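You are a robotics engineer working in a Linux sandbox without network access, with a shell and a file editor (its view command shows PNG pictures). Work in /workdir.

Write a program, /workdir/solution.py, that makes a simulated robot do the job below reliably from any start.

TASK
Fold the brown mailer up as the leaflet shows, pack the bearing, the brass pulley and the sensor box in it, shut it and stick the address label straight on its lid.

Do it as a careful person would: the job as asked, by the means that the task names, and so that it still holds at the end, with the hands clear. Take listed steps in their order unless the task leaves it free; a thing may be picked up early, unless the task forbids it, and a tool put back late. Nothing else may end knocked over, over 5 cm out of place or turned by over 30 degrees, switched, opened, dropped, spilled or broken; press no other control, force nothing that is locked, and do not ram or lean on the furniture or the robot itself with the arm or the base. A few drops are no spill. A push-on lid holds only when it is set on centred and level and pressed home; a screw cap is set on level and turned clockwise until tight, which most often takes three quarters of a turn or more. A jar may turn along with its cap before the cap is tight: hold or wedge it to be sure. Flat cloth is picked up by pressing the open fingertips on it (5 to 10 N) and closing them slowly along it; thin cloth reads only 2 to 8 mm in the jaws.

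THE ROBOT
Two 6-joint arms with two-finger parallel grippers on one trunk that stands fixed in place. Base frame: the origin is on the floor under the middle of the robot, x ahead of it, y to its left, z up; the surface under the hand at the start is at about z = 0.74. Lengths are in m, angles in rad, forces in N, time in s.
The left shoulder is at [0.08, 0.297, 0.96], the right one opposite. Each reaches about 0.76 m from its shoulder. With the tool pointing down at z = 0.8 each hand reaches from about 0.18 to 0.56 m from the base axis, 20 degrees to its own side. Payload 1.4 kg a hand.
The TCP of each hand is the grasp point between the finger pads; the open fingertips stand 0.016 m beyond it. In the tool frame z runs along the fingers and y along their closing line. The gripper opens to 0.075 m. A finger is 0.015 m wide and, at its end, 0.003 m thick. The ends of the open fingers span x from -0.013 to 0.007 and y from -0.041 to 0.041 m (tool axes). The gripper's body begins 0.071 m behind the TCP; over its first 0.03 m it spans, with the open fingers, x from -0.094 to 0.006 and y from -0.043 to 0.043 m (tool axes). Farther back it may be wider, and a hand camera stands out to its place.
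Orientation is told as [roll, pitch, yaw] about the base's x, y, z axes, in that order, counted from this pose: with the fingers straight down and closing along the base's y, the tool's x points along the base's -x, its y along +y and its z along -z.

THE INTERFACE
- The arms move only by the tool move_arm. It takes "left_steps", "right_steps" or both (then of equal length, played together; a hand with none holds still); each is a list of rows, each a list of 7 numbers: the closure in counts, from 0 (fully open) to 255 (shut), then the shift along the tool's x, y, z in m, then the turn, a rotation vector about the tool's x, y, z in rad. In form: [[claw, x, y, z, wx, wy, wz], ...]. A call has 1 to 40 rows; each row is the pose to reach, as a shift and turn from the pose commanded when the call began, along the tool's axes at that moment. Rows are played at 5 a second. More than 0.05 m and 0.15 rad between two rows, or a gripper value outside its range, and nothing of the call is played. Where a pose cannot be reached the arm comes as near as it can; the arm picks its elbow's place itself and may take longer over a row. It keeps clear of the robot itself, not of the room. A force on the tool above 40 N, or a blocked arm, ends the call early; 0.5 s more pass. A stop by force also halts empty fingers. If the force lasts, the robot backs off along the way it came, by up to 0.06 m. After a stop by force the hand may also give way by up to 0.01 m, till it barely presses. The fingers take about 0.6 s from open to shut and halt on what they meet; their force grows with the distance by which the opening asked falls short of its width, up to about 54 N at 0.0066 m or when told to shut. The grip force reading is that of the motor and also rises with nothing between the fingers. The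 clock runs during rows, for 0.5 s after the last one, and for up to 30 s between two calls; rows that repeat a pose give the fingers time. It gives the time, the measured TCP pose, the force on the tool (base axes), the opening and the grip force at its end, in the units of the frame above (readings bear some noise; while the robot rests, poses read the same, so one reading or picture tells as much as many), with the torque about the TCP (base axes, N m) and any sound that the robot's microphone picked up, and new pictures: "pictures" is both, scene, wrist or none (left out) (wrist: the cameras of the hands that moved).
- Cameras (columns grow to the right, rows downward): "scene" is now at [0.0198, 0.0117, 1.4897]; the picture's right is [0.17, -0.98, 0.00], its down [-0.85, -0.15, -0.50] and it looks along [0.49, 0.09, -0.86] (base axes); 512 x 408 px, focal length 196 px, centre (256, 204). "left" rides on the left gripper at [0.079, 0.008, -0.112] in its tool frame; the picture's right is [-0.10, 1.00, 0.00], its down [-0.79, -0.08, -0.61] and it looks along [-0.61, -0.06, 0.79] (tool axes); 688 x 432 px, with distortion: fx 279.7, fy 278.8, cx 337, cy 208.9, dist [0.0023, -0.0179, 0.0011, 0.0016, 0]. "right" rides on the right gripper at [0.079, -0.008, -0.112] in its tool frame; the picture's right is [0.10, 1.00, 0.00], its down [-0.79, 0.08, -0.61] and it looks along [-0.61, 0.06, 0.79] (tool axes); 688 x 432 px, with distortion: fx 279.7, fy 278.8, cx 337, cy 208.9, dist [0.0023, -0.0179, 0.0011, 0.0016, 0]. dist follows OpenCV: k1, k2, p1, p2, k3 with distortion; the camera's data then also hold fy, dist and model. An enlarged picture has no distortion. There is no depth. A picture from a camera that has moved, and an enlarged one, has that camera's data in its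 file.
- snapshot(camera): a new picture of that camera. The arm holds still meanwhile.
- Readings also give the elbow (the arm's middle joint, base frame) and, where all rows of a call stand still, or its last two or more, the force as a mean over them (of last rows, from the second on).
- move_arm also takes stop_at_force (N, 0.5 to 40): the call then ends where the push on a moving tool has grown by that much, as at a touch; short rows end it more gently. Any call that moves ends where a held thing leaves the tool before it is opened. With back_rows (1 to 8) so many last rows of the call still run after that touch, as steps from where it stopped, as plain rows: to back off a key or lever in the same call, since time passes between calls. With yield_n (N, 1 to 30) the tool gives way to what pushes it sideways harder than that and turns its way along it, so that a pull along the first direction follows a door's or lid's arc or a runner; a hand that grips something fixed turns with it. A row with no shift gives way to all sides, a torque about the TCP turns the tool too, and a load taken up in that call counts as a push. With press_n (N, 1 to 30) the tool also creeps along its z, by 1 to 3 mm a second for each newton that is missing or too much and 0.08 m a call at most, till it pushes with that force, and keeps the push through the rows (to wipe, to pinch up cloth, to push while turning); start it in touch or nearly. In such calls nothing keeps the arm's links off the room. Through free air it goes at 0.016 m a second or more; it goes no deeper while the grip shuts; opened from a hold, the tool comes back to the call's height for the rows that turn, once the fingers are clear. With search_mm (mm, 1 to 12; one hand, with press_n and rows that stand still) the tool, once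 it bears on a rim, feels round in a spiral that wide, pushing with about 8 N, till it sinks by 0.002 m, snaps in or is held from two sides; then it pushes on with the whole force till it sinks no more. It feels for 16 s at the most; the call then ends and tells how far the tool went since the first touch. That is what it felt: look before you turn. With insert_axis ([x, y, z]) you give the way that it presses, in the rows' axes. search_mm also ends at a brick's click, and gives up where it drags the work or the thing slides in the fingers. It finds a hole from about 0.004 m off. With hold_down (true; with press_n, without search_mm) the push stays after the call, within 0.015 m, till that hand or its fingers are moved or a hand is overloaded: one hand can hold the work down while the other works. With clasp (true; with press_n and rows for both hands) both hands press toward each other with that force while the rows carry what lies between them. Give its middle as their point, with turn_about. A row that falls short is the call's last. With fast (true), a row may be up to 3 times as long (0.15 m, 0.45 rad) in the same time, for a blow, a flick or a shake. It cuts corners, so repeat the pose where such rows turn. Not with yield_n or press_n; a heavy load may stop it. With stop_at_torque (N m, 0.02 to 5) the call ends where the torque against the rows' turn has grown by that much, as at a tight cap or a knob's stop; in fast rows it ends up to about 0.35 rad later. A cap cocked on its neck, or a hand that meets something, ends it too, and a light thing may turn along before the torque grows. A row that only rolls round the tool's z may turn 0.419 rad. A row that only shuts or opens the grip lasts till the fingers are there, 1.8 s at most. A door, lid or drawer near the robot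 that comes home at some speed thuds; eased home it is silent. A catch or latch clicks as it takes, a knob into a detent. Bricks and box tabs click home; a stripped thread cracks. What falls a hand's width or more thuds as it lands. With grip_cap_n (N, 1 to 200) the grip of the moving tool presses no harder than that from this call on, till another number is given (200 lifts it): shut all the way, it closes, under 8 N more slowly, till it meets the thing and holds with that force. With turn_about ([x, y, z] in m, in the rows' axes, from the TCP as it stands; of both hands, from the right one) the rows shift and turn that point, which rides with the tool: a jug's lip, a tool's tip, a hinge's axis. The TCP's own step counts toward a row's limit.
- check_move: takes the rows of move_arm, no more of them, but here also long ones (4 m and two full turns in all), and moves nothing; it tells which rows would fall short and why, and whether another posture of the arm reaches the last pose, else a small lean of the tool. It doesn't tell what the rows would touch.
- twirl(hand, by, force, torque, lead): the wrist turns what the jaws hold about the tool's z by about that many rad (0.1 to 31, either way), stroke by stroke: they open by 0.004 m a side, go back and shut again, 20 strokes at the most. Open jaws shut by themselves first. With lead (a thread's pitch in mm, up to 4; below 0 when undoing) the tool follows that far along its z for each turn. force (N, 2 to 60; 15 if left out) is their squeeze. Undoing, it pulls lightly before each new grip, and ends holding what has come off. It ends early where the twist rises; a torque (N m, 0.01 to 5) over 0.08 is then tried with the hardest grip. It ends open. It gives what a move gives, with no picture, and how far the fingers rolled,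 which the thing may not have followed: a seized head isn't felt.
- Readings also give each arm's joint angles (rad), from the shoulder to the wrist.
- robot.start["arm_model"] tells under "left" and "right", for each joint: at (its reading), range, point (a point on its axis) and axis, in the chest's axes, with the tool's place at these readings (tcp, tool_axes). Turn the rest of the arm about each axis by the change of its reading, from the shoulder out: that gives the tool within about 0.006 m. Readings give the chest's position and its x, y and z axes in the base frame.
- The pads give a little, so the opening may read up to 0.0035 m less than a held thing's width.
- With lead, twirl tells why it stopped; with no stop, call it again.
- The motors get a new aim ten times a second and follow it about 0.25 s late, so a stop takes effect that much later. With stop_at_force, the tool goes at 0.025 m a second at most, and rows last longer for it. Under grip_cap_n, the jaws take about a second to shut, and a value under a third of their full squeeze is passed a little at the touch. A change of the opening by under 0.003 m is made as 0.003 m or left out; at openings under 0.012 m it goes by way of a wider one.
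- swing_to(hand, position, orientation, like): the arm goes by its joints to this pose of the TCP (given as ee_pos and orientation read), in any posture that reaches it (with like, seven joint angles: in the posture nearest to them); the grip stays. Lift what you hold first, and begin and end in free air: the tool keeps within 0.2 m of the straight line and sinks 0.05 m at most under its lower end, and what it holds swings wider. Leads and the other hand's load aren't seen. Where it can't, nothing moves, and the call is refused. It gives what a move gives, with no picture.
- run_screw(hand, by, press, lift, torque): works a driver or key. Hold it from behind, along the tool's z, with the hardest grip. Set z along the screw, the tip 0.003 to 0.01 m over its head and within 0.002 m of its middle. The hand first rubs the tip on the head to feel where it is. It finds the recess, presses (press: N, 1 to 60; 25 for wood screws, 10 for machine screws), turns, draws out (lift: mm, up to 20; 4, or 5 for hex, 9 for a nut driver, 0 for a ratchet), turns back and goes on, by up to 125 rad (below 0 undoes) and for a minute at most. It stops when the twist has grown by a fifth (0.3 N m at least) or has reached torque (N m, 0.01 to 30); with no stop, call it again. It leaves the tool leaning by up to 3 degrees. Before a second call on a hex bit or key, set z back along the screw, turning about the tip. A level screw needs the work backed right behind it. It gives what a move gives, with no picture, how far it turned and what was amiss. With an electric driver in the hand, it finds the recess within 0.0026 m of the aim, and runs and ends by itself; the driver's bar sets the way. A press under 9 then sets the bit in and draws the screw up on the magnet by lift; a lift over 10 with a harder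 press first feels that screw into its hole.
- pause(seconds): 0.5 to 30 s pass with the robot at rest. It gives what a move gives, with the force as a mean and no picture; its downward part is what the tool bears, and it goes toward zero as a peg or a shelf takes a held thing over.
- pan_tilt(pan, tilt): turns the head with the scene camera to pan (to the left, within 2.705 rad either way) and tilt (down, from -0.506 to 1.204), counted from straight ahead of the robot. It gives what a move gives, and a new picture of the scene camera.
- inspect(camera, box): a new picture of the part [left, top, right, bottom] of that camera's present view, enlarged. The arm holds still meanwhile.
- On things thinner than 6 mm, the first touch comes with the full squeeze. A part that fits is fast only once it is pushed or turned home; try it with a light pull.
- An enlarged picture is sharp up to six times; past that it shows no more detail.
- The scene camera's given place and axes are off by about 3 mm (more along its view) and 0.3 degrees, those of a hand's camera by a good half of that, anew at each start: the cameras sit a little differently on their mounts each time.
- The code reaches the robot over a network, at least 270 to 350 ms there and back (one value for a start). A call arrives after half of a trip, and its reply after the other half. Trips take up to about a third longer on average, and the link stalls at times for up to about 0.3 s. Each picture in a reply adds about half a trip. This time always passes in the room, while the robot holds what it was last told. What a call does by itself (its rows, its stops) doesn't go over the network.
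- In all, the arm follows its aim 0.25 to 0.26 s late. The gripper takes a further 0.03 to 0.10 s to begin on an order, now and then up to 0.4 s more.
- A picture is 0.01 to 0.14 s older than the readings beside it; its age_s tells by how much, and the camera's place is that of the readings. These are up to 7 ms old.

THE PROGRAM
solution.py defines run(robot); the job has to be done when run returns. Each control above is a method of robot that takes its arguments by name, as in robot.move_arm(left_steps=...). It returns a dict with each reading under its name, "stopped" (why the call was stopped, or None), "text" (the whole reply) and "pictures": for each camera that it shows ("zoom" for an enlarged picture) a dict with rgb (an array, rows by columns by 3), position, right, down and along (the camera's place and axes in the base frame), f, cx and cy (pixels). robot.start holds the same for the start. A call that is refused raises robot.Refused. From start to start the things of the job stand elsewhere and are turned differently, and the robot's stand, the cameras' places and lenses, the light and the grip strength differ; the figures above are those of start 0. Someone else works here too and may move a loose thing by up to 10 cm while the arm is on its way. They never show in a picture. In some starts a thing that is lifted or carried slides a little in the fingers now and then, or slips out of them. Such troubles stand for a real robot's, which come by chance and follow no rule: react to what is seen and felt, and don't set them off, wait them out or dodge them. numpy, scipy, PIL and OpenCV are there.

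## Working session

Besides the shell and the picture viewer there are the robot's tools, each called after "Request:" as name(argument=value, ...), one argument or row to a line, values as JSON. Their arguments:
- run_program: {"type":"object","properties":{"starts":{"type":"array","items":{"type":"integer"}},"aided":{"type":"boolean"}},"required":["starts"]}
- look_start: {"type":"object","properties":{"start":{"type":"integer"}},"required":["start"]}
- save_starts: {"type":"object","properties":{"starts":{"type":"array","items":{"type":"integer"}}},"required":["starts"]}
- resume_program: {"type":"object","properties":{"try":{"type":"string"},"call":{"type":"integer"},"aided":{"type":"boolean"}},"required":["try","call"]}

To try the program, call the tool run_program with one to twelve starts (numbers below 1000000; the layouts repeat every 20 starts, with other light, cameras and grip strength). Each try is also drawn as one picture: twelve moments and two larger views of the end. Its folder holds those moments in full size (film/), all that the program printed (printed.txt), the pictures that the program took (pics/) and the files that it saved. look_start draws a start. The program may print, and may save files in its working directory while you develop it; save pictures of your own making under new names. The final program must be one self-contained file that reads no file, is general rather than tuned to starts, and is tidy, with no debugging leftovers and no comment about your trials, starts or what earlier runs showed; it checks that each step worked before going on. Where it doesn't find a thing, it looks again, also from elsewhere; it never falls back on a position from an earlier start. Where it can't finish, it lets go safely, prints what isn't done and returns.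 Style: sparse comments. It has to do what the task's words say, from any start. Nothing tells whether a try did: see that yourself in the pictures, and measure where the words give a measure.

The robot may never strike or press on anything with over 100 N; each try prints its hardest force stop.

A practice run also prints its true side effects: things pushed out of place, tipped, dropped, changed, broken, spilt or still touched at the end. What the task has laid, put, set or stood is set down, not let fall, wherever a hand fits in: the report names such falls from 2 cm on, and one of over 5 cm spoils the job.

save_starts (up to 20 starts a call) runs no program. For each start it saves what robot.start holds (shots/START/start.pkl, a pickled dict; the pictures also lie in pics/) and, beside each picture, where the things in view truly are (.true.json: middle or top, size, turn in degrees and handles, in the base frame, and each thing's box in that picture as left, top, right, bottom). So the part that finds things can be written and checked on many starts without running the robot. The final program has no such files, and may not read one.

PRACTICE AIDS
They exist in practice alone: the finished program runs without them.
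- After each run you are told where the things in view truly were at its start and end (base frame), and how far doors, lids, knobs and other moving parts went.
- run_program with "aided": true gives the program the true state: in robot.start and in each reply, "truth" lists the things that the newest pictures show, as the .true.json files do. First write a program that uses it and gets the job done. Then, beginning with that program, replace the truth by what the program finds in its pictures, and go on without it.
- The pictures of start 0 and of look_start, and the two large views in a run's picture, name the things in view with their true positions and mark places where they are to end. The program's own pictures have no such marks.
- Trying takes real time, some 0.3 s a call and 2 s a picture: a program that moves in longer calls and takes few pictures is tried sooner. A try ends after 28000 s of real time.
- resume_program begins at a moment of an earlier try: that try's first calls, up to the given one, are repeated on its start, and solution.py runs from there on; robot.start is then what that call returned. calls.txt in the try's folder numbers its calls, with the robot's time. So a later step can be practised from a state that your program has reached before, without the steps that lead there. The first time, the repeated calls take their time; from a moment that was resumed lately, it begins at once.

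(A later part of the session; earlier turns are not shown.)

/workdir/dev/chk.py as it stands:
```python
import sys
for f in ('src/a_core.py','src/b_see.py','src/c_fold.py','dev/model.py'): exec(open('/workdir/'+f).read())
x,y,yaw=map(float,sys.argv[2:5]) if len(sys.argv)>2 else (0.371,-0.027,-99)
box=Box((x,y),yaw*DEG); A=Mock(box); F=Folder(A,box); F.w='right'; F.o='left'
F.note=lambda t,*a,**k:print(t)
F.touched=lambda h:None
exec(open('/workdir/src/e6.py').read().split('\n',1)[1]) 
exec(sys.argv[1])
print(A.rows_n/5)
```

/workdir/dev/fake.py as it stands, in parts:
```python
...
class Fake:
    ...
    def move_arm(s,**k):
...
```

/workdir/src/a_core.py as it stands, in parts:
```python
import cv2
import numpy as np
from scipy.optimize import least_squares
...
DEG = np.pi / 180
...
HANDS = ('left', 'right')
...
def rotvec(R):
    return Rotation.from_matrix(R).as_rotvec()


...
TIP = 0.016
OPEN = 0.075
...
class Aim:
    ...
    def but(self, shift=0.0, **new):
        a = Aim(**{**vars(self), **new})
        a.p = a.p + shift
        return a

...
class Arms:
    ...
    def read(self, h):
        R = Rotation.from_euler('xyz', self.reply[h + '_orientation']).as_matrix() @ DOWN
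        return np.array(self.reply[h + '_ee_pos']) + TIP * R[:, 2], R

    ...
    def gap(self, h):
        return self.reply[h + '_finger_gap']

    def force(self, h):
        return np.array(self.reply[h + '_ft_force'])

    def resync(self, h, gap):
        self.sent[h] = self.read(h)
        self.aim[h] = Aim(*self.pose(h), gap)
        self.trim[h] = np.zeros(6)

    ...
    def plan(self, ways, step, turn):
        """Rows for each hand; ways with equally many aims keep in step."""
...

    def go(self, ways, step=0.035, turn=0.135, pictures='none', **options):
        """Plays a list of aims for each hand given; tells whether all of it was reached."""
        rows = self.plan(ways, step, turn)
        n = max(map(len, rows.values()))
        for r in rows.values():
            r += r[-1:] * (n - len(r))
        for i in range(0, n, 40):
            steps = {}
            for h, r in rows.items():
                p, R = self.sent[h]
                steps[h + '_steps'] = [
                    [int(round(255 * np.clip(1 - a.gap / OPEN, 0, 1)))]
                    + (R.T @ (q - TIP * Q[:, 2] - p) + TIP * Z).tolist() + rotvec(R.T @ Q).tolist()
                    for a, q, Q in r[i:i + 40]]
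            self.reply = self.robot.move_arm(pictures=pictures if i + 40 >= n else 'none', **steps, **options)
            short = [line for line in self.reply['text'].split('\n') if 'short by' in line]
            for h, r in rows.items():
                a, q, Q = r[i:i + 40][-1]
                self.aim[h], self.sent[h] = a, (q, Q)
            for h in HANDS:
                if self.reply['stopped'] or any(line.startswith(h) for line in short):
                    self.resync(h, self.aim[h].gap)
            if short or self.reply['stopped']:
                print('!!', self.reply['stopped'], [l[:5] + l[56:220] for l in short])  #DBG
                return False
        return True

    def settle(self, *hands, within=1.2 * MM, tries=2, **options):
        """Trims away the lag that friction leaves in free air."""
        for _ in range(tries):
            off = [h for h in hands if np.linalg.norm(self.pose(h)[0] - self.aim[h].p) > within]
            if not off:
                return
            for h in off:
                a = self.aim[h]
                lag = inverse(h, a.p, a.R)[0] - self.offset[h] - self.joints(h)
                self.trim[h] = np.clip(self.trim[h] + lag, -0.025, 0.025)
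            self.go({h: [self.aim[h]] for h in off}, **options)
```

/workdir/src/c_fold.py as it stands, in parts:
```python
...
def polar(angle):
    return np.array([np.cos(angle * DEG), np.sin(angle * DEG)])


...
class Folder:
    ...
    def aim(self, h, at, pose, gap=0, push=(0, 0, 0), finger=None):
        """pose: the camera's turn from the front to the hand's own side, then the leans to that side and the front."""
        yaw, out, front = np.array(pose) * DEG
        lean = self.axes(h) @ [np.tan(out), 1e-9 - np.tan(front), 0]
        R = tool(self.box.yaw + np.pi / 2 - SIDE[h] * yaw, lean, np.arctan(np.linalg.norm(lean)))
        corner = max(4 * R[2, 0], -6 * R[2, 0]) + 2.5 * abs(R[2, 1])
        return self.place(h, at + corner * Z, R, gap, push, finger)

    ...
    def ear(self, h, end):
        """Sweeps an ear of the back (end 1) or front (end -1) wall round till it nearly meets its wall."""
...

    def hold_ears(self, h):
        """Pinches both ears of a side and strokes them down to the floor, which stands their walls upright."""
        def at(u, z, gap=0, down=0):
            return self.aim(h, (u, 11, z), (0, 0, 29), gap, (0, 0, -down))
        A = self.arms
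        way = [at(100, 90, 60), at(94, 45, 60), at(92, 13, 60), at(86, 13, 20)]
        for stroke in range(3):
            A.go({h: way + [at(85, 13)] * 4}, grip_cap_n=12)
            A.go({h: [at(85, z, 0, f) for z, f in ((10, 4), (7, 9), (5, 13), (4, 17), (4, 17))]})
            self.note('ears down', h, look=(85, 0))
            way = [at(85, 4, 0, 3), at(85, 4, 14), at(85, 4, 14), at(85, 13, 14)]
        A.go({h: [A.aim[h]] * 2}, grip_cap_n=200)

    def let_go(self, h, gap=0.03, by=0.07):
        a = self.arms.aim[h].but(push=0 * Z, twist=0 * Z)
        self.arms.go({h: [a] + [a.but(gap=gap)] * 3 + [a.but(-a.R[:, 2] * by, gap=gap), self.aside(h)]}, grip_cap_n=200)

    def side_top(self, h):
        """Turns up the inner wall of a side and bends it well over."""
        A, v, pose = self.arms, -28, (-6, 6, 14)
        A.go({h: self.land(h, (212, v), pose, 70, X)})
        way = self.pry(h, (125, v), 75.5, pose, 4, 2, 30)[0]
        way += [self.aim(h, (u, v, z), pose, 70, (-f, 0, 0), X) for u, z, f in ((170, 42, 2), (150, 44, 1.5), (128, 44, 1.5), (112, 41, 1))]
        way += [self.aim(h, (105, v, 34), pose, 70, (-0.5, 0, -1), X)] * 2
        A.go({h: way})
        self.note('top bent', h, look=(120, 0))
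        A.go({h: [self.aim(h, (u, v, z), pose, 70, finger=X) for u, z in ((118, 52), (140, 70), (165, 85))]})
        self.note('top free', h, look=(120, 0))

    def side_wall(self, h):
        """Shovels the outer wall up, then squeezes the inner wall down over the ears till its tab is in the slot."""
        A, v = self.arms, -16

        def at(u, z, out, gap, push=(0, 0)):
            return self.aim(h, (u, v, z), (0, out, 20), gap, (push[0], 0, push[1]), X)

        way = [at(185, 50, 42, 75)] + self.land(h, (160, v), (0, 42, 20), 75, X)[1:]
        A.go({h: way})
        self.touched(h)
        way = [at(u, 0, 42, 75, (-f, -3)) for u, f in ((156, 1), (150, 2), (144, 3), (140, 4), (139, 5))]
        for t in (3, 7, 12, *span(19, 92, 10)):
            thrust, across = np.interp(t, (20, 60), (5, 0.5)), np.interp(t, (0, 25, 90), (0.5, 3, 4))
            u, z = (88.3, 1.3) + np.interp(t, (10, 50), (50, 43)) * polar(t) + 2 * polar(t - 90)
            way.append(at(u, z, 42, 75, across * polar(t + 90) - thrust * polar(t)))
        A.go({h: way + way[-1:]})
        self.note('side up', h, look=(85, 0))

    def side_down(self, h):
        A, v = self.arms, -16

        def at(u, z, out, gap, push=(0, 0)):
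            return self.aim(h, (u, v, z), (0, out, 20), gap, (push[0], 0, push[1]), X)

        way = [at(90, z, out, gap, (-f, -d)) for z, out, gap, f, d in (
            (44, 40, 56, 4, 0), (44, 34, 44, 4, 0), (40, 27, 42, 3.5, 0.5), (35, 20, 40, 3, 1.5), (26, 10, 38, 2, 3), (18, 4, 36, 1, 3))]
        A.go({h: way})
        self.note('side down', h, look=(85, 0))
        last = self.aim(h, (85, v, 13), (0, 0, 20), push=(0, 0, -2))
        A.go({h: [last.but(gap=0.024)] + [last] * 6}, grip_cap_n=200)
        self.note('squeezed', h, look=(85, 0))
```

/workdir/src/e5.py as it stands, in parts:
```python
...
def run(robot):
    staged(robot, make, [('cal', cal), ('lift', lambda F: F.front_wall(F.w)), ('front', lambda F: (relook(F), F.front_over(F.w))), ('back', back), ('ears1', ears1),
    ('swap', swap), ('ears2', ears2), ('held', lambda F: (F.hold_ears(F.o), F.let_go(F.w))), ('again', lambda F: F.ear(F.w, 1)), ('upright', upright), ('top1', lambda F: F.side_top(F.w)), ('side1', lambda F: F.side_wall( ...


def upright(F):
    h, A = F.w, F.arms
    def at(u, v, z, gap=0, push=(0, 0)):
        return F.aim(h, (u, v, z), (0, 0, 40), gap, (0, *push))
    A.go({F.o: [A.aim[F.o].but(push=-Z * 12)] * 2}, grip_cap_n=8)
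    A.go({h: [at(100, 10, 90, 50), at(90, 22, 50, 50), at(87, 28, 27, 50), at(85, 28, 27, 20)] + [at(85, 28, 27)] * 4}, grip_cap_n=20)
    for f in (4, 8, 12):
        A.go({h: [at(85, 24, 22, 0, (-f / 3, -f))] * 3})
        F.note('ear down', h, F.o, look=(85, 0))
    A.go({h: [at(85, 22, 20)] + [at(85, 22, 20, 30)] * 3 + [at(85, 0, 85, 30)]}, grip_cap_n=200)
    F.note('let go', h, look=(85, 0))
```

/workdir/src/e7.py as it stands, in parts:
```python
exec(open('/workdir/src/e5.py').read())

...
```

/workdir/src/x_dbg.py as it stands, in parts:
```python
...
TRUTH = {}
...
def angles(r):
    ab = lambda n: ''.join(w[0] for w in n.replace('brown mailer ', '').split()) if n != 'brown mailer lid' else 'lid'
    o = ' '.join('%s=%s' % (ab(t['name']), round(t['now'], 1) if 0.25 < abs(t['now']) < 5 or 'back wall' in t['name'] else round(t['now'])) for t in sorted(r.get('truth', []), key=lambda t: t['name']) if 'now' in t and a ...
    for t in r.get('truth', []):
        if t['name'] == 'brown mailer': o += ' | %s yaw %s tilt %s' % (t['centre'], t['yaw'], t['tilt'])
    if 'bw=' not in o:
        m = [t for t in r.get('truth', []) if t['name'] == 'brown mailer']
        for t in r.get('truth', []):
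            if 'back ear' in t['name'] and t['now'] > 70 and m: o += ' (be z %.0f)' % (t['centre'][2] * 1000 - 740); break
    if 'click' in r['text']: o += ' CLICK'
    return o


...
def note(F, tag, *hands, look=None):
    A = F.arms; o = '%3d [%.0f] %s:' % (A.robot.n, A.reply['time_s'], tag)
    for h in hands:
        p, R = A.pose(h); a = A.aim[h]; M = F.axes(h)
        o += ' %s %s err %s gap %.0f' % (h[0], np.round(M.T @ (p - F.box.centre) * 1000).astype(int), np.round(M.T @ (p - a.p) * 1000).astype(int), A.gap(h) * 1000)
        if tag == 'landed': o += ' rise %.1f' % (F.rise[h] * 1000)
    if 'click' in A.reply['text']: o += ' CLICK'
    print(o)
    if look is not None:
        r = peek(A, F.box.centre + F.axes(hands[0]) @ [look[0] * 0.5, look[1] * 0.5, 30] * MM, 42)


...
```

```bash
cd /workdir && ./lg 055
```

```text
## 055_start1
resumed again mismatch 0.0004 250.7 250.7
!! stopped in row 2 (left hand): the force on the tool passed its limit at 40 N (the readings are from after the stop); the commanded pose is now the measured one []
106 [259] ear down: r [83 26 26] err [-2 2 4] gap 2 l [84 9 6] err [ 0 -1 0] gap 3
 lbe=89 lfe=89 rbe=89 rfe=86 rlw=3.9 | [0.416, 0.029, 0.742] yaw -89.0 tilt 0 (be z 30)
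109 [262] ear down: r [83 22 23] err [-2 -2 1] gap 2 l [84 8 6] err [ 0 -2 -1] gap 3
 lbe=89 lfe=89 rbe=89 rfe=86 rlw=3.9 | [0.415, 0.028, 0.742] yaw -89.0 tilt 0 (be z 29)
111 [264] ear down: r [83 19 20] err [-2 -5 -2] gap 2 l [84 8 6] err [ 0 -2 -1] gap 3
 lbe=89 lfe=89 rbe=90 rfe=86 rlw=3.9 | [0.415, 0.028, 0.742] yaw -89.0 tilt 0 (be z 29)
113 [267] let go: r [83 -1 86] err [-2 -1 1] gap 30
 fw=89 lbe=89 lfe=89 rbe=89 rfe=86 rlw=3.9 | [0.415, 0.028, 0.742] yaw -89.0 tilt 0 (be z 29)
== after upright call 115 real 203
117 [277] edge: r [158 -26 12] err [-8 -1 1] gap 70 l [89 8 6] err [ 4 -1 -1] gap 3
118 [280] top bent: r [ 84 -26 40] err [13 -1 1] gap 70
 lbe=92 lfe=92 rbe=89 rfe=143 riw=30 rwt=83 | [0.414, 0.04, 0.741] yaw -90.0 tilt 0 (be z 29)
120 [282] top free: r [131 -23 88] err [ 1 2 -1] gap 70
 bw=83.6 fw=89 lbe=92 lfe=92 rfe=86 riw=13 rlw=3.8 | [0.414, 0.04, 0.741] yaw -90.0 tilt 0
== after top1 call 122 real 253
!! stopped in row 5 (right hand): the force on the tool passed its limit at 40 N (the readings are from after the stop); the commanded pose is now the measured one []
124 [290] side up: r [113 -24 24] err [0 0 0] gap 73
 lbe=92 lfe=92 rbe=89 rfe=86 riw=13 rwt=41 | [0.414, 0.037, 0.741] yaw -90.0 tilt 0 (be z 29)
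== after side1 call 126 real 275
127 [296] side down: r [ 78 -21 23] err [ 6 -5 5] gap 36
 lbe=92 lfe=93 rbe=89 rfe=86 riw=11 row=53 rwt=39 | [0.416, 0.05, 0.742] yaw -90.0 tilt 0 (be z 29)
129 [303] squeezed: r [ 70 -15 33] err [-15 1 22] gap 6
 lbe=92 lfe=92 rbe=90 rfe=90 riw=2.5 row=90 | [0.419, 0.047, 0.743] yaw -89.0 tilt 1 (be z 32)
== after down1 call 131 real 317
132 [307] open: r [ 83 -14 27] err [-2 2 16] gap 31
 lbe=92 lfe=92 rbe=89 rfe=86 riw=11 row=62 rwt=26 | [0.419, 0.046, 0.743] yaw -89.0 tilt 1 (be z 32)
== after open call 134 real 330
```

```bash
cd /workdir && python3 - <<'EOF'
s=open('src/a_core.py').read()
a=s.index("    def go(self, ways"); b=s.index("    def settle(self")
s=s[:a]+'''    def play(self, rows, pictures, options):
        """Sends the rows; returns how many of them were played before a stop, or None if there was none."""
        n = max(map(len, rows.values()))
        for r in rows.values():
            r += r[-1:] * (n - len(r))
        for i in range(0, n, 40):
            steps = {}
            for h, r in rows.items():
                p, R = self.sent[h]
                steps[h + '_steps'] = [
                    [int(round(255 * np.clip(1 - a.gap / OPEN, 0, 1)))]
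                    + (R.T @ (q - TIP * Q[:, 2] - p) + TIP * Z).tolist() + rotvec(R.T @ Q).tolist()
                    for a, q, Q in r[i:i + 40]]
            self.reply = self.robot.move_arm(pictures=pictures if i + 40 >= n else 'none', **steps, **options)
            stop = self.reply['stopped']
            row = re.search(r'row (\\d+)', stop or '')
            last = min(n, i + (int(row[1]) if row else 40)) - 1
            short = [line for line in self.reply['text'].split('\\n') if 'short by' in line]
            for h, r in rows.items():
                self.aim[h], self.sent[h] = r[last][0], r[last][1:]
            for h in HANDS:
                if stop or any(line.startswith(h) for line in short):
                    self.sent[h] = self.read(h)
            if short or stop:  #DBG
                print('!!', (stop or '')[:90], last, 'of', n, [l[:5] + l[56:220] for l in short])  #DBG
            if stop:
                return last
        return None

    def go(self, ways, step=0.035, turn=0.135, pictures='none', resume=2, **options):
        """Plays a list of aims for each hand given; after a stop the pushes are taken up again, a little eased."""
        rows = self.plan(ways, step, turn)
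        done = self.play(rows, pictures, options)
        if done is None:
            return True
        hit = [h for h in HANDS if h + ' hand' in self.reply['stopped']]
        was = dict(self.aim)
        for h in HANDS:
            self.resync(h, was[h].gap)
        if not resume:
            return False

        def eased(h, a):
            return a.but(push=a.push * 0.8) if h in hit and np.linalg.norm(a.push) > 9 else a

        again = {h: [was[h].but(push=was[h].push / 5), eased(h, was[h])] for h in HANDS if h in ways or was[h].push.any()}
        for h in again:
            again[h] += [eased(h, a) for a, _, _ in rows[h][done:]] if h in ways else again[h][-1:] * (max(map(len, rows.values())) - done)
        return self.go(again, step, turn, pictures, resume - 1, **options)

'''+s[b:]
s=s.replace("import cv2\n","import re\n\nimport cv2\n")
open('src/a_core.py','w').write(s)

s=open('src/x_dbg.py').read()
a=s.index("    if 'bw=' not in o:"); b=s.index("    if 'click' in r['text']: o += ' CLICK'\n    return o")
s=s[:a]+'''    for key, name, sg in (('bw', 'back ear', 1), ('fw', 'front ear', -1), ('L', 'wing', 1)):
        if key + '=' in o: continue
        for t in r.get('truth', []):
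            if name in t['name'] and 'axis' in t and 'F' in TRUTH:
                ax = np.array(t['axis']); ax *= np.sign(ax[2])
                if ax[2] > 0.05: o += ' (%s %.1f)' % (key, np.arctan2(ax[2], sg * ax @ TRUTH['F'].box.v) / DEG); break
'''+s[b:]
s=s.replace("err %s gap %.0f' % (h[0], np.round(M.T @ (p - F.box.centre) * 1000).astype(int), np.round(M.T @ (p - a.p) * 1000).astype(int), A.gap(h) * 1000)",
"err %s gap %.0f F %s' % (h[0], np.round(M.T @ (p - F.box.centre) * 1000).astype(int), np.round(M.T @ (p - a.p) * 1000).astype(int), A.gap(h) * 1000, np.round(M.T @ A.force(h)).astype(int))")
open('src/x_dbg.py','w').write(s)

s=open('src/c_fold.py').read()
a=s.index("    def hold_ears(self, h):"); b=s.index("    def let_go(self")
s=s[:a]+'''    def hold_ears(self, h):
        """Pinches both ears of a side and strokes them down to the floor, which stands their walls upright."""
        def at(u, z, gap=0, down=0):
            return self.aim(h, (u, 21, z), (0, 0, 41), gap, (0, 0, -down))
        A = self.arms
        way = [at(100, 90, 60).but(-self.box.v * 0.02), at(94, 45, 60), at(92, 13, 60), at(86, 13, 20)]
        for stroke in range(2):
            A.go({h: way + [at(85, 13)] * 4}, grip_cap_n=10)
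            A.go({h: [at(85, z, 0, f) for z, f in ((10, 4), (7, 8), (5, 11), (3, 13), (3, 13))]})
            self.note('ears down', h, look=(85, 0))
            way = [at(85, 4, 0, 3), at(85, 4, 14), at(85, 4, 14), at(85, 13, 14)]
        A.go({h: [A.aim[h]] * 2}, grip_cap_n=200)

'''+s[b:]
open('src/c_fold.py','w').write(s)
s=open('src/e5.py').read()
s=s.replace("('upright', upright), ","")
open('src/e5.py','w').write(s)
EOF
python3 dev/chk.py 'A.aim["left"]=F.aside("left");A.sent["left"]=A.command("left",A.aim["left"]);A.aim["right"]=F.on_wall("right",88,0,(0,0),26,56);A.every=1;A.ang=dict(front=89,back=89,rbe=90,rfe=90,lbe=90,lfe=90);A.skip=("lbe","lfe");F.hold_ears("left");A.aim["right"]=F.aside("right");A.sent["right"]=A.command("right",A.aim["right"]);A.skip=("rbe","rfe","lbe","lfe");F.ear("right",1);F.side_top("right");F.side_wall("right");F.side_down("right")' 0.41 0.03 -90 | grep rows;  ./mk e5
```

```text
  14 rows: hands 13 j5/f2-1@8 | l box 1 f2+1/lwing@9
   5 rows: hands 12 j5/f2-1@2 | l box 1 f2-1/lid@2
   9 rows: hands 11 j5/f2-1@1 | l box 1 f2-1/lwing@0
   5 rows: hands 12 j5/f2-1@2 | l box 1 f2-1/lid@2
   2 rows: hands 13 j5/f2-1@0 | l box 1 f2-1/lwing@0
   9 rows: hands 167 f1-1/f0+1@8 | r box 19 body/rwing@8
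  22 rows: hands 12 j5/f2+1@20 | r box 0 f2-1/rwing@10 | r z 13 cam
  13 rows: hands 13 j5/f2-1@0 | r box 0 f3-1/rwing@8 | r z 13 cam
  17 rows: hands 162 f2-1/f0+1@0 | r box 9 f2+1/rwing@11
  14 rows: hands 132 body/f2+1@4 | r box 1 f2+1/rwing@13
  12 rows: hands 42 link/f2+1@10 | r box 0 f3+1/rwing@2
   3 rows: hands 44 j5/f2+1@0 | r box 0 f3+1/lid@0
  15 rows: hands 95 j5/f2+1@0 | r box 16 f3+1/rwing@11 | r z 13 f1-1
  18 rows: hands 54 body/f0+1@16 | r box 1 f2+1/flap@16
   7 rows: hands 36 j5/j5@6 | r box 0 f2-1/rwing@3
   7 rows: hands 35 j5/j5@0 | r box 1 f2-1/rwing@0
smoke ok: == after open call 141 real 8
```

Request:
resume_program(
  try="051_start1",
  call=85,
  aided=true,
)

```text
start 1: the program ran to its end; ended at 287 s after 36 calls; force stops 1, the hardest at 40 N; side effects: spares box left front ear is still touched; spares box left back ear is still touched; spares box right side is still touched; spares box right inner is still touched; picture: runs/056_start1/film.png
truly, at the start (base frame, m): brown mailer middle [0.371, -0.027, 0.741], turned -99.0 degrees; bearing middle [0.399, 0.262, 0.749], turned -117.0 degrees; brown mailer inside top [0.375, -0.028, 0.743], turned -99.0 degrees; brass pulley middle [0.486, 0.278, 0.753], turned -111.0 degrees; sensor box middle [0.547, 0.114, 0.753], turned 149.0 degrees; address label middle [0.46, -0.329, 0.815], turned -91.0 degrees; brown mailer right front ear middle [0.278, -0.121, 0.741], turned to -0.0 degrees (shut 90.0, open 0.0); brown mailer right outer wall middle [0.353, -0.141, 0.741], turned to -0.0 degrees (shut 90.0, open 0.0); brown mailer right wall top middle [0.348, -0.17, 0.741], turned to -0.0 degrees (shut 90.0, open 0.0); brown mailer front wall middle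 [0.294, -0.015, 0.741], turned to 0.0 degrees (shut 90.0, open 0.0); brown mailer right inner wall middle [0.343, -0.199, 0.741], turned to -0.0 degrees (shut 90.0, open 0.0); brown mailer right back ear middle [0.43, -0.145, 0.741], turned to 0.0 degrees (shut 90.0, open 0.0); brown mailer left front ear middle [0.313, 0.091, 0.741], turned to -0.0 degrees (shut 90.0, open 0.0); brown mailer back wall middle [0.448, -0.04, 0.741], turned to -0.0 degrees (shut 90.0, open 0.0); brown mailer left inner wall middle [0.399, 0.144, 0.741], turned to -0.0 degrees (shut 90.0, open 0.0); brown mailer left wall top middle [0.394, 0.116, 0.741], turned to -0.0 degrees (shut 90.0, open 0.0)
truly, at the end (base frame, m): brown mailer middle [0.422, 0.028, 0.741], turned -85.0 degrees; bearing middle [0.399, 0.262, 0.749], turned -117.0 degrees; brown mailer inside top [0.426, 0.028, 0.743], turned -85.0 degrees; brass pulley middle [0.486, 0.278, 0.753], turned -111.0 degrees; sensor box middle [0.561, 0.112, 0.753], turned 155.0 degrees; address label middle [0.46, -0.329, 0.815], turned -91.0 degrees; brown mailer right front ear middle [0.394, -0.06, 0.771], turned to 89.1 degrees (shut 90.0, open 0.0); brown mailer left back ear middle [0.451, 0.117, 0.771], turned to 85.4 degrees (shut 90.0, open 0.0); brown mailer right inner wall middle [0.428, -0.044, 0.776], turned to 98.5 degrees (shut 90.0, open 0.0); brown mailer left outer wall middle [0.413, 0.142, 0.742], turned to 1.0 degrees (shut 90.0, open 0.0); brown mailer right outer wall middle [0.429, -0.061, 0.768], turned to 88.7 degrees (shut 90.0, open 0.0); brown mailer right wall top middle [0.429, -0.059, 0.797], turned to 55.3 degrees (shut 90.0, open 0.0); brown mailer left front ear middle [0.379, 0.113, 0.771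], turned to 79.3 degrees (shut 90.0, open 0.0); brown mailer left wall top middle [0.41, 0.172, 0.743], turned to 0.9 degrees (shut 90.0, open 0.0); brown mailer front wall middle [0.365, 0.023, 0.767], turned to 77.2 degrees (shut 90.0, open 0.0); brown mailer left inner wall middle [0.408, 0.201, 0.744], turned to 0.2 degrees (shut 90.0, open 0.0)
truly, parts that move: brown mailer right front ear turns from 90 (shut) to 0 (open) degrees: -0 at the start, -0 to 102.5 on the way, 89.1 at the end; brown mailer right outer wall turns from 90 (shut) to 0 (open) degrees: -0 at the start, -0 to 93 on the way, 88.7 at the end; brown mailer right wall top turns from 90 (shut) to 0 (open) degrees: -0 at the start, -0 to 103.6 on the way, 55.3 at the end; brown mailer front wall turns from 90 (shut) to 0 (open) degrees: 0 at the start, 0 to 88.5 on the way, 77.2 at the end; brown mailer right inner wall turns from 90 (shut) to 0 (open) degrees: -0 at the start, -0 to 122.4 on the way, 98.5 at the end; brown mailer right back ear turns from 90 (shut) to 0 (open) degrees: 0 at the start, 0 to 164.6 on the way, 89 at the end; brown mailer left front ear turns from 90 (shut) to 0 (open) degrees: -0 at the start, -0 to 83.5 on the way, 79.3 at the end; brown mailer back wall turns from 90 (shut) to 0 (open) degrees: -0 at the start, -0 to 73.9 on the way, 73.9 at the end
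```

```bash
cd /workdir && ./lg 056
```

```text
## 056_start1
resumed ears2 mismatch 0.0003 208.0 208.0
 87 [218] ears down: l [86 18 14] err [ 1 -3 7] gap 3 F [ 3 -6 23]
 lbe=90 lfe=82 rbe=76 rfe=88 | [0.413, 0.029, 0.741] yaw -89.0 tilt 0 (bw 73.7) (fw 88.3)
 91 [224] ears down: l [86 18 14] err [ 1 -3 7] gap 2 F [ 2 -2 20]
 lbe=90 lfe=82 rbe=76 rfe=88 | [0.413, 0.029, 0.741] yaw -89.0 tilt 0 (bw 73.7) (fw 88.3)
== after held call 94 real 74
 95 [233] ear start: r [119 82 23] err [-1 2 4] gap 0 F [ 0 -1 1]
 96 [238] ear over: r [48 54 37] err [-4 17 17] gap 0 F [ 1 -2 0]
 bw=73.9 lbe=90 lfe=82 rbe=164 rfe=86 rlw=3.9 | [0.414, 0.029, 0.741] yaw -89.0 tilt 0 (fw 88.3) (L 75.0)
 98 [242] ear free: r [127 22 70] err [-1 0 -1] gap 0 F [-2 2 -3]
 lbe=90 lfe=82 rbe=88 rfe=85 rlw=3.9 | [0.414, 0.029, 0.741] yaw -89.0 tilt 0 (bw 73.7) (fw 88.3) (L 75.0)
== after again call 100 real 119
102 [252] edge: r [164 -24 11] err [-2 1 -1] gap 71 F [ 3 0 -1] l [86 19 14] err [ 1 -2 7] gap 2 F [ 2 -2 20]
103 [256] top bent: r [ 78 -24 42] err [8 1 3] gap 70 F [ 2 -1 0]
 fw=88 lbe=90 lfe=81 rbe=88 rfe=85 riw=30 rwt=104 | [0.414, 0.029, 0.741] yaw -89.0 tilt 0 (bw 73.7)
105 [258] top free: r [129 -23 90] err [-2 2 0] gap 70 F [-2 2 -1]
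 bw=73.9 lbe=90 lfe=81 rfe=85 riw=13 rwt=54 | [0.414, 0.029, 0.741] yaw -89.0 tilt 0 (fw 88.3) (L 75.0)
== after top1 call 107 real 164
!! stopped in row 4 (right hand): the force on the tool passed its limit at 40 N (the reading 3 of 18 []
110 [271] side up: r [ 62 -22 63] err [ 2 -3 -5] gap 74 F [ 5 -1 -2]
 fw=77 lbe=87 lfe=82 rfe=102 riw=13 row=93 rwt=50 | [0.421, 0.028, 0.742] yaw -86.0 tilt 0 (bw 75.0)
== after side1 call 112 real 204
113 [275] side down: r [ 71 -21 27] err [-1 -5 10] gap 36 F [ 2 -2 8]
 fw=76 lbe=87 lfe=82 rbe=100 rfe=101 riw=81 row=93 rwt=57 | [0.421, 0.028, 0.741] yaw -86.0 tilt 0 (bw 75.0)
115 [278] squeezed: r [ 86 -20 22] err [ 1 -4 11] gap 8 F [ 2 -2 10]
 fw=77 lbe=86 lfe=81 rbe=90 rfe=90 riw=122 row=90 rwt=57 | [0.421, 0.028, 0.741] yaw -86.0 tilt 0 (bw 75.5)
== after down1 call 117 real 229
118 [282] open: r [ 80 -16 17] err [-5 0 6] gap 30 F [ 1 -2 1]
 fw=77 lbe=85 lfe=79 rbe=89 rfe=89 riw=101 row=89 rwt=54 | [0.422, 0.028, 0.741] yaw -85.0 tilt 0 (bw 76.1)
== after open call 120 real 242
```

```bash
cd /workdir && python3 - <<'EOF'
s=open('src/c_fold.py').read()
a=s.index("    def hold_ears(self, h):"); b=s.index("    def let_go(self")
s=s[:a]+'''    def upright(self, h):
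        """Pulls the back wall upright by its ear."""
        def at(u, v, z, gap=0, push=0):
            return self.aim(h, (u, v, z), (0, 0, 38), gap, (0, -push / 2, -push))
        A = self.arms
        A.go({h: [at(100, 10, 90, 50), at(92, 24, 50, 50), at(88, 28, 29, 50), at(85, 28, 29, 20)] + [at(85, 28, 29)] * 4}, grip_cap_n=14)
        A.go({h: [at(85, 24, 24, 0, 3), at(85, 20, 20, 0, 6)] + [at(85, 17, 17, 0, 9)] * 3})
        self.note('ear down', h, look=(85, 0))
        A.go({h: [at(85, 18, 19)] + [at(85, 18, 19, 30)] * 3 + [at(85, 0, 85, 30)]}, grip_cap_n=200)
        self.note('let go', h, look=(85, 0))

'''+s[b:]
s=s.replace("way = [at(u, 0, 42, 75, (-f, -3)) for u, f in","way = [at(u, 0, 42, 75, (-f, -1.5)) for u, f in")
open('src/c_fold.py','w').write(s)
s=open('src/e5.py').read()
s=s.replace("('swap', swap), ('ears2', ears2), ('held', lambda F: (F.hold_ears(F.o), F.let_go(F.w))), ('again', lambda F: F.ear(F.w, 1)),","('again', lambda F: F.ear(F.w, 1)), ('upright', lambda F: F.upright(F.w)),")
s=s[:s.index("def upright(F)")]
open('src/e5.py','w').write(s)
EOF
./mk e5
```

```text
smoke ok: == after open call 118 real 8
```

Request:
resume_program(
  try="048_start1",
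  call=66,
  aided=true,
)

```text
start 1: the program ran to its end; ended at 236 s after 33 calls; force stops 0; side effects: spares box front is still touched; spares box right inner is still touched; picture: runs/057_start1/film.png
truly, at the start (base frame, m): brown mailer middle [0.371, -0.027, 0.741], turned -99.0 degrees; bearing middle [0.399, 0.262, 0.749], turned -117.0 degrees; brown mailer inside top [0.375, -0.028, 0.743], turned -99.0 degrees; brass pulley middle [0.486, 0.278, 0.753], turned -111.0 degrees; sensor box middle [0.547, 0.114, 0.753], turned 149.0 degrees; address label middle [0.46, -0.329, 0.815], turned -91.0 degrees; brown mailer right front ear middle [0.278, -0.121, 0.741], turned to -0.0 degrees (shut 90.0, open 0.0); brown mailer right outer wall middle [0.353, -0.141, 0.741], turned to -0.0 degrees (shut 90.0, open 0.0); brown mailer right wall top middle [0.348, -0.17, 0.741], turned to -0.0 degrees (shut 90.0, open 0.0); brown mailer front wall middle [0.294, -0.015, 0.741], turned to 0.0 degrees (shut 90.0, open 0.0); brown mailer right inner wall middle [0.343, -0.199, 0.741], turned to -0.0 degrees (shut 90.0, open 0.0); brown mailer right back ear middle [0.43, -0.145, 0.741], turned to 0.0 degrees (shut 90.0, open 0.0); brown mailer left front ear middle [0.313, 0.091, 0.741], turned to -0.0 degrees (shut 90.0, open 0.0); brown mailer back wall middle [0.448, -0.04, 0.741], turned to -0.0 degrees (shut 90.0, open 0.0); brown mailer left inner wall middle [0.399, 0.144, 0.741], turned to -0.0 degrees (shut 90.0, open 0.0); brown mailer left wall top middle [0.394, 0.116, 0.741], turned to -0.0 degrees (shut 90.0, open 0.0)
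truly, at the end (base frame, m): brown mailer middle [0.413, 0.029, 0.742], turned -89.0 degrees; brown mailer inside top [0.417, 0.029, 0.743], turned -89.0 degrees; brass pulley middle [0.486, 0.278, 0.753], turned -111.0 degrees; sensor box middle [0.561, 0.112, 0.753], turned 155.0 degrees; address label middle [0.46, -0.329, 0.815], turned -91.0 degrees; brown mailer right front ear middle [0.383, -0.056, 0.768], turned to 89.3 degrees (shut 90.0, open 0.0); brown mailer right outer wall middle [0.414, -0.06, 0.768], turned to 88.6 degrees (shut 90.0, open 0.0); brown mailer right inner wall middle [0.414, -0.047, 0.772], turned to 94.1 degrees (shut 90.0, open 0.0); brown mailer right wall top middle [0.414, -0.057, 0.796], turned to 70.3 degrees (shut 90.0, open 0.0); brown mailer left front ear middle [0.359, 0.136, 0.766], turned to -1.0 degrees (shut 90.0, open 0.0); brown mailer right back ear middle [0.447, -0.056, 0.77], turned to 89.2 degrees (shut 90.0, open 0.0); brown mailer front wall middle [0.36, 0.029, 0.768], turned to 85.7 degrees (shut 90.0, open 0.0); brown mailer left outer wall middle [0.412, 0.144, 0.742], turned to 0.6 degrees (shut 90.0, open 0.0); brown mailer left wall top middle [0.412, 0.174, 0.742], turned to 0.9 degrees (shut 90.0, open 0.0); brown mailer back wall middle [0.469, 0.03, 0.768], turned to 82.0 degrees (shut 90.0, open 0.0); brown mailer right lid wing middle [0.478, -0.066, 0.845], turned to 3.9 degrees (shut 90.0, open 0.0)
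truly, parts that move: brown mailer right front ear turns from 90 (shut) to 0 (open) degrees: -0 at the start, -0 to 91.2 on the way, 89.3 at the end; brown mailer right outer wall turns from 90 (shut) to 0 (open) degrees: -0 at the start, -0 to 90.5 on the way, 88.6 at the end; brown mailer right wall top turns from 90 (shut) to 0 (open) degrees: -0 at the start, -0 to 100.9 on the way, 70.3 at the end; brown mailer front wall turns from 90 (shut) to 0 (open) degrees: 0 at the start, 0 to 86.2 on the way, 85.7 at the end; brown mailer right inner wall turns from 90 (shut) to 0 (open) degrees: -0 at the start, -0 to 111.2 on the way, 94.1 at the end; brown mailer right back ear turns from 90 (shut) to 0 (open) degrees: 0 at the start, 0 to 156.9 on the way, 89.2 at the end; brown mailer left front ear turns from 90 (shut) to 0 (open) degrees: -0 at the start, -1.1 to -0 on the way, -1 at the end; brown mailer back wall turns from 90 (shut) to 0 (open) degrees: -0 at the start, -0 to 82 on the way, 82 at the end
```

```bash
cd /workdir && ./lg 057
```

```text
## 057_start1
resumed ears1 mismatch 0.0003 166.0 166.0
 67 [169] ear start: r [119 81 23] err [0 0 3] gap 0 F [ 1 -3 2]
 68 [175] ear over: r [48 55 37] err [-4 18 17] gap 0 F [ 1 -2 0]
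 bw=69.1 fw=86 rbe=157 rfe=86 rlw=4.0 | [0.413, 0.03, 0.742] yaw -89.0 tilt 0 (L 70.1)
 71 [180] ear free: r [127 24 71] err [-1 2 0] gap 0 F [-1 1 -2]
 fw=86 lbe=-15 rbe=87 rfe=85 rlw=4.0 | [0.413, 0.03, 0.742] yaw -89.0 tilt 0 (bw 69.6) (L 70.7)
== after again call 73 real 55
 75 [190] ear down: r [81 13 19] err [-4 -4 1] gap 3 F [ 1 3 10]
 bw=80.7 fw=86 lbe=-15 rbe=88 rfe=84 rlw=3.9 | [0.412, 0.029, 0.741] yaw -90.0 tilt 0 (L 82.0)
 77 [193] let go: r [85 -1 83] err [ 0 -1 -2] gap 30 F [-1 3 -1]
 fw=86 lbe=-15 rbe=87 rfe=81 rlw=3.9 | [0.412, 0.029, 0.742] yaw -90.0 tilt 0 (bw 80.8) (L 82.0)
== after upright call 79 real 101
 81 [203] edge: r [162 -25 11] err [-3 0 0] gap 71 F [ 3 0 -2] l [ 63 -59 27] err [ 5 0 -3] gap 3 F [ 0 -1 18]
 82 [206] top bent: r [ 78 -24 41] err [8 1 2] gap 70 F [ 2 -1 1]
 bw=80.6 fw=86 lbe=-15 rbe=87 rfe=84 riw=31 rlw=3.9 rwt=101 | [0.413, 0.029, 0.742] yaw -90.0 tilt 0 (L 82.0)
 84 [208] top free: r [129 -23 88] err [-1 2 -2] gap 70 F [ 1 -2 -1]
 fw=86 lbe=-15 rbe=87 rfe=84 riw=14 rlw=3.9 rwt=52 | [0.413, 0.029, 0.742] yaw -90.0 tilt 0 (bw 80.8) (L 82.0)
== after top1 call 86 real 151
 88 [219] side up: r [ 59 -23 69] err [-2 -3 1] gap 73 F [4 0 0]
 fw=86 lbe=-15 rbe=90 rfe=91 riw=14 rlw=3.9 row=90 rwt=52 | [0.413, 0.03, 0.742] yaw -90.0 tilt 0 (bw 80.8) (L 82.0)
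== after side1 call 90 real 184
 91 [223] side down: r [ 68 -19 19] err [-4 -3 2] gap 35 F [ 2 -2 2]
 bw=81.5 fw=86 lbe=-15 rbe=90 rfe=90 riw=72 rlw=3.9 row=90 rwt=73 | [0.413, 0.03, 0.742] yaw -89.0 tilt 0 (L 82.5)
 93 [226] squeezed: r [ 83 -18 13] err [-2 -2 2] gap 9 F [-1 -1 2]
 bw=82.0 fw=86 lbe=-15 rbe=90 rfe=90 riw=111 rlw=3.9 row=90 rwt=69 | [0.413, 0.029, 0.742] yaw -89.0 tilt 0 (L 83.1)
== after down1 call 95 real 212
 96 [230] open: r [ 81 -17 15] err [-4 -1 4] gap 30 F [1 0 1]
 bw=82.0 fw=86 lbe=-15 rbe=89 rfe=89 riw=95 rlw=3.9 row=89 rwt=70 | [0.413, 0.029, 0.742] yaw -89.0 tilt 0 (L 83.1)
== after open call 98 real 225
```

```bash
cd /workdir && python3 - <<'EOF'
s=open('src/c_fold.py').read()
a=s.index("    def upright(self, h):"); b=s.index("    def let_go(self")
s=s[:a]+'''    def upright(self, h):
        """Pulls the back wall upright by its ear."""
        def at(wall, gap=0, push=0, u=85):
            v, z = (51.5, 1.3) + 30 * polar(wall) + 25 * polar(wall + 90)
            return self.aim(h, (u, v, z - 3), (0, 0, wall - 47), gap, (0, -push / 4, -push)).but(twist=self.box.u * push / 35)
        A = self.arms
        wide = at(72, 50, u=88)
        A.go({h: [wide.but(Z * 0.06 - self.box.v * 0.02), wide.but(Z * 0.02), wide, at(72, 20)] + [at(72)] * 4}, grip_cap_n=200)
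        A.go({h: [at(77, 0, 3), at(83, 0, 6), at(89, 0, 9)] + [at(94, 0, 11)] * 3})
        self.note('ear down', h, look=(85, 0))
        free = at(90, 30)
        A.go({h: [at(90, 0, 3), at(90)] + [free] * 3 + [free.but(Z * 0.05 - self.box.v * 0.03)]})
        self.note('let go', h, look=(85, 0))

'''+s[b:]
s=s.replace("A, v = self.arms, -16","A, v = self.arms, -20").replace("(0, out, 20), gap","(0, out, 22), gap").replace("(160, v), (0, 42, 20)","(160, v), (0, 42, 22)").replace("(85, v, 13), (0, 0, 20)","(85, v, 13), (0, 0, 22)")
s=s.replace("A, v, pose = self.arms, -28, (-6, 6, 14)","A, v, pose = self.arms, -30, (-6, 6, 20)")
open('src/c_fold.py','w').write(s)
EOF
python3 dev/chk.py 'A.aim["right"]=F.aside("right");A.sent["right"]=A.command("right",A.aim["right"]);A.aim["left"]=F.on_wall("left",88,0,(0,0),26,56);A.every=1;A.ang=dict(front=87,back=87,rbe=90,rfe=90);A.skip=("rbe","rfe");F.side_top("right");F.side_wall("right");F.side_down("right");print(F.box.u, F.box.v)' 0.41 0.03 -90 ;  ./mk e5
```

```text
  15 rows: hands 116 f2+1/f2+1@11 | r box 10 f2+1/rwing@9
  14 rows: hands 99 body/f2+1@4 | r box 3 f2+1/rwing@12
edge
  12 rows: hands 29 f2-1/f2+1@10 | r box 2 f2+1/rwing@0
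top bent
   3 rows: hands 42 body/f2+1@0 | r box 3 f2+1/flap@0
top free
  15 rows: hands 110 f2-1/f3+1@0 | r box 18 f0+1/front@11 | r z 12 f1-1
  18 rows: hands 59 f1-1/f0+1@16 | r box 9 f2+1/flap@16
side up
   7 rows: hands 41 f2+1/f2+1@6 | r box 2 f2-1/rwing@5
side down
   7 rows: hands 50 f2+1/f2+1@0 | r box 2 f2-1/rwing@0
squeezed
[ 2.22044605e-16 -1.00000000e+00  0.00000000e+00] [1.00000000e+00 2.22044605e-16 0.00000000e+00]
25.4
smoke ok: == after open call 118 real 7
```

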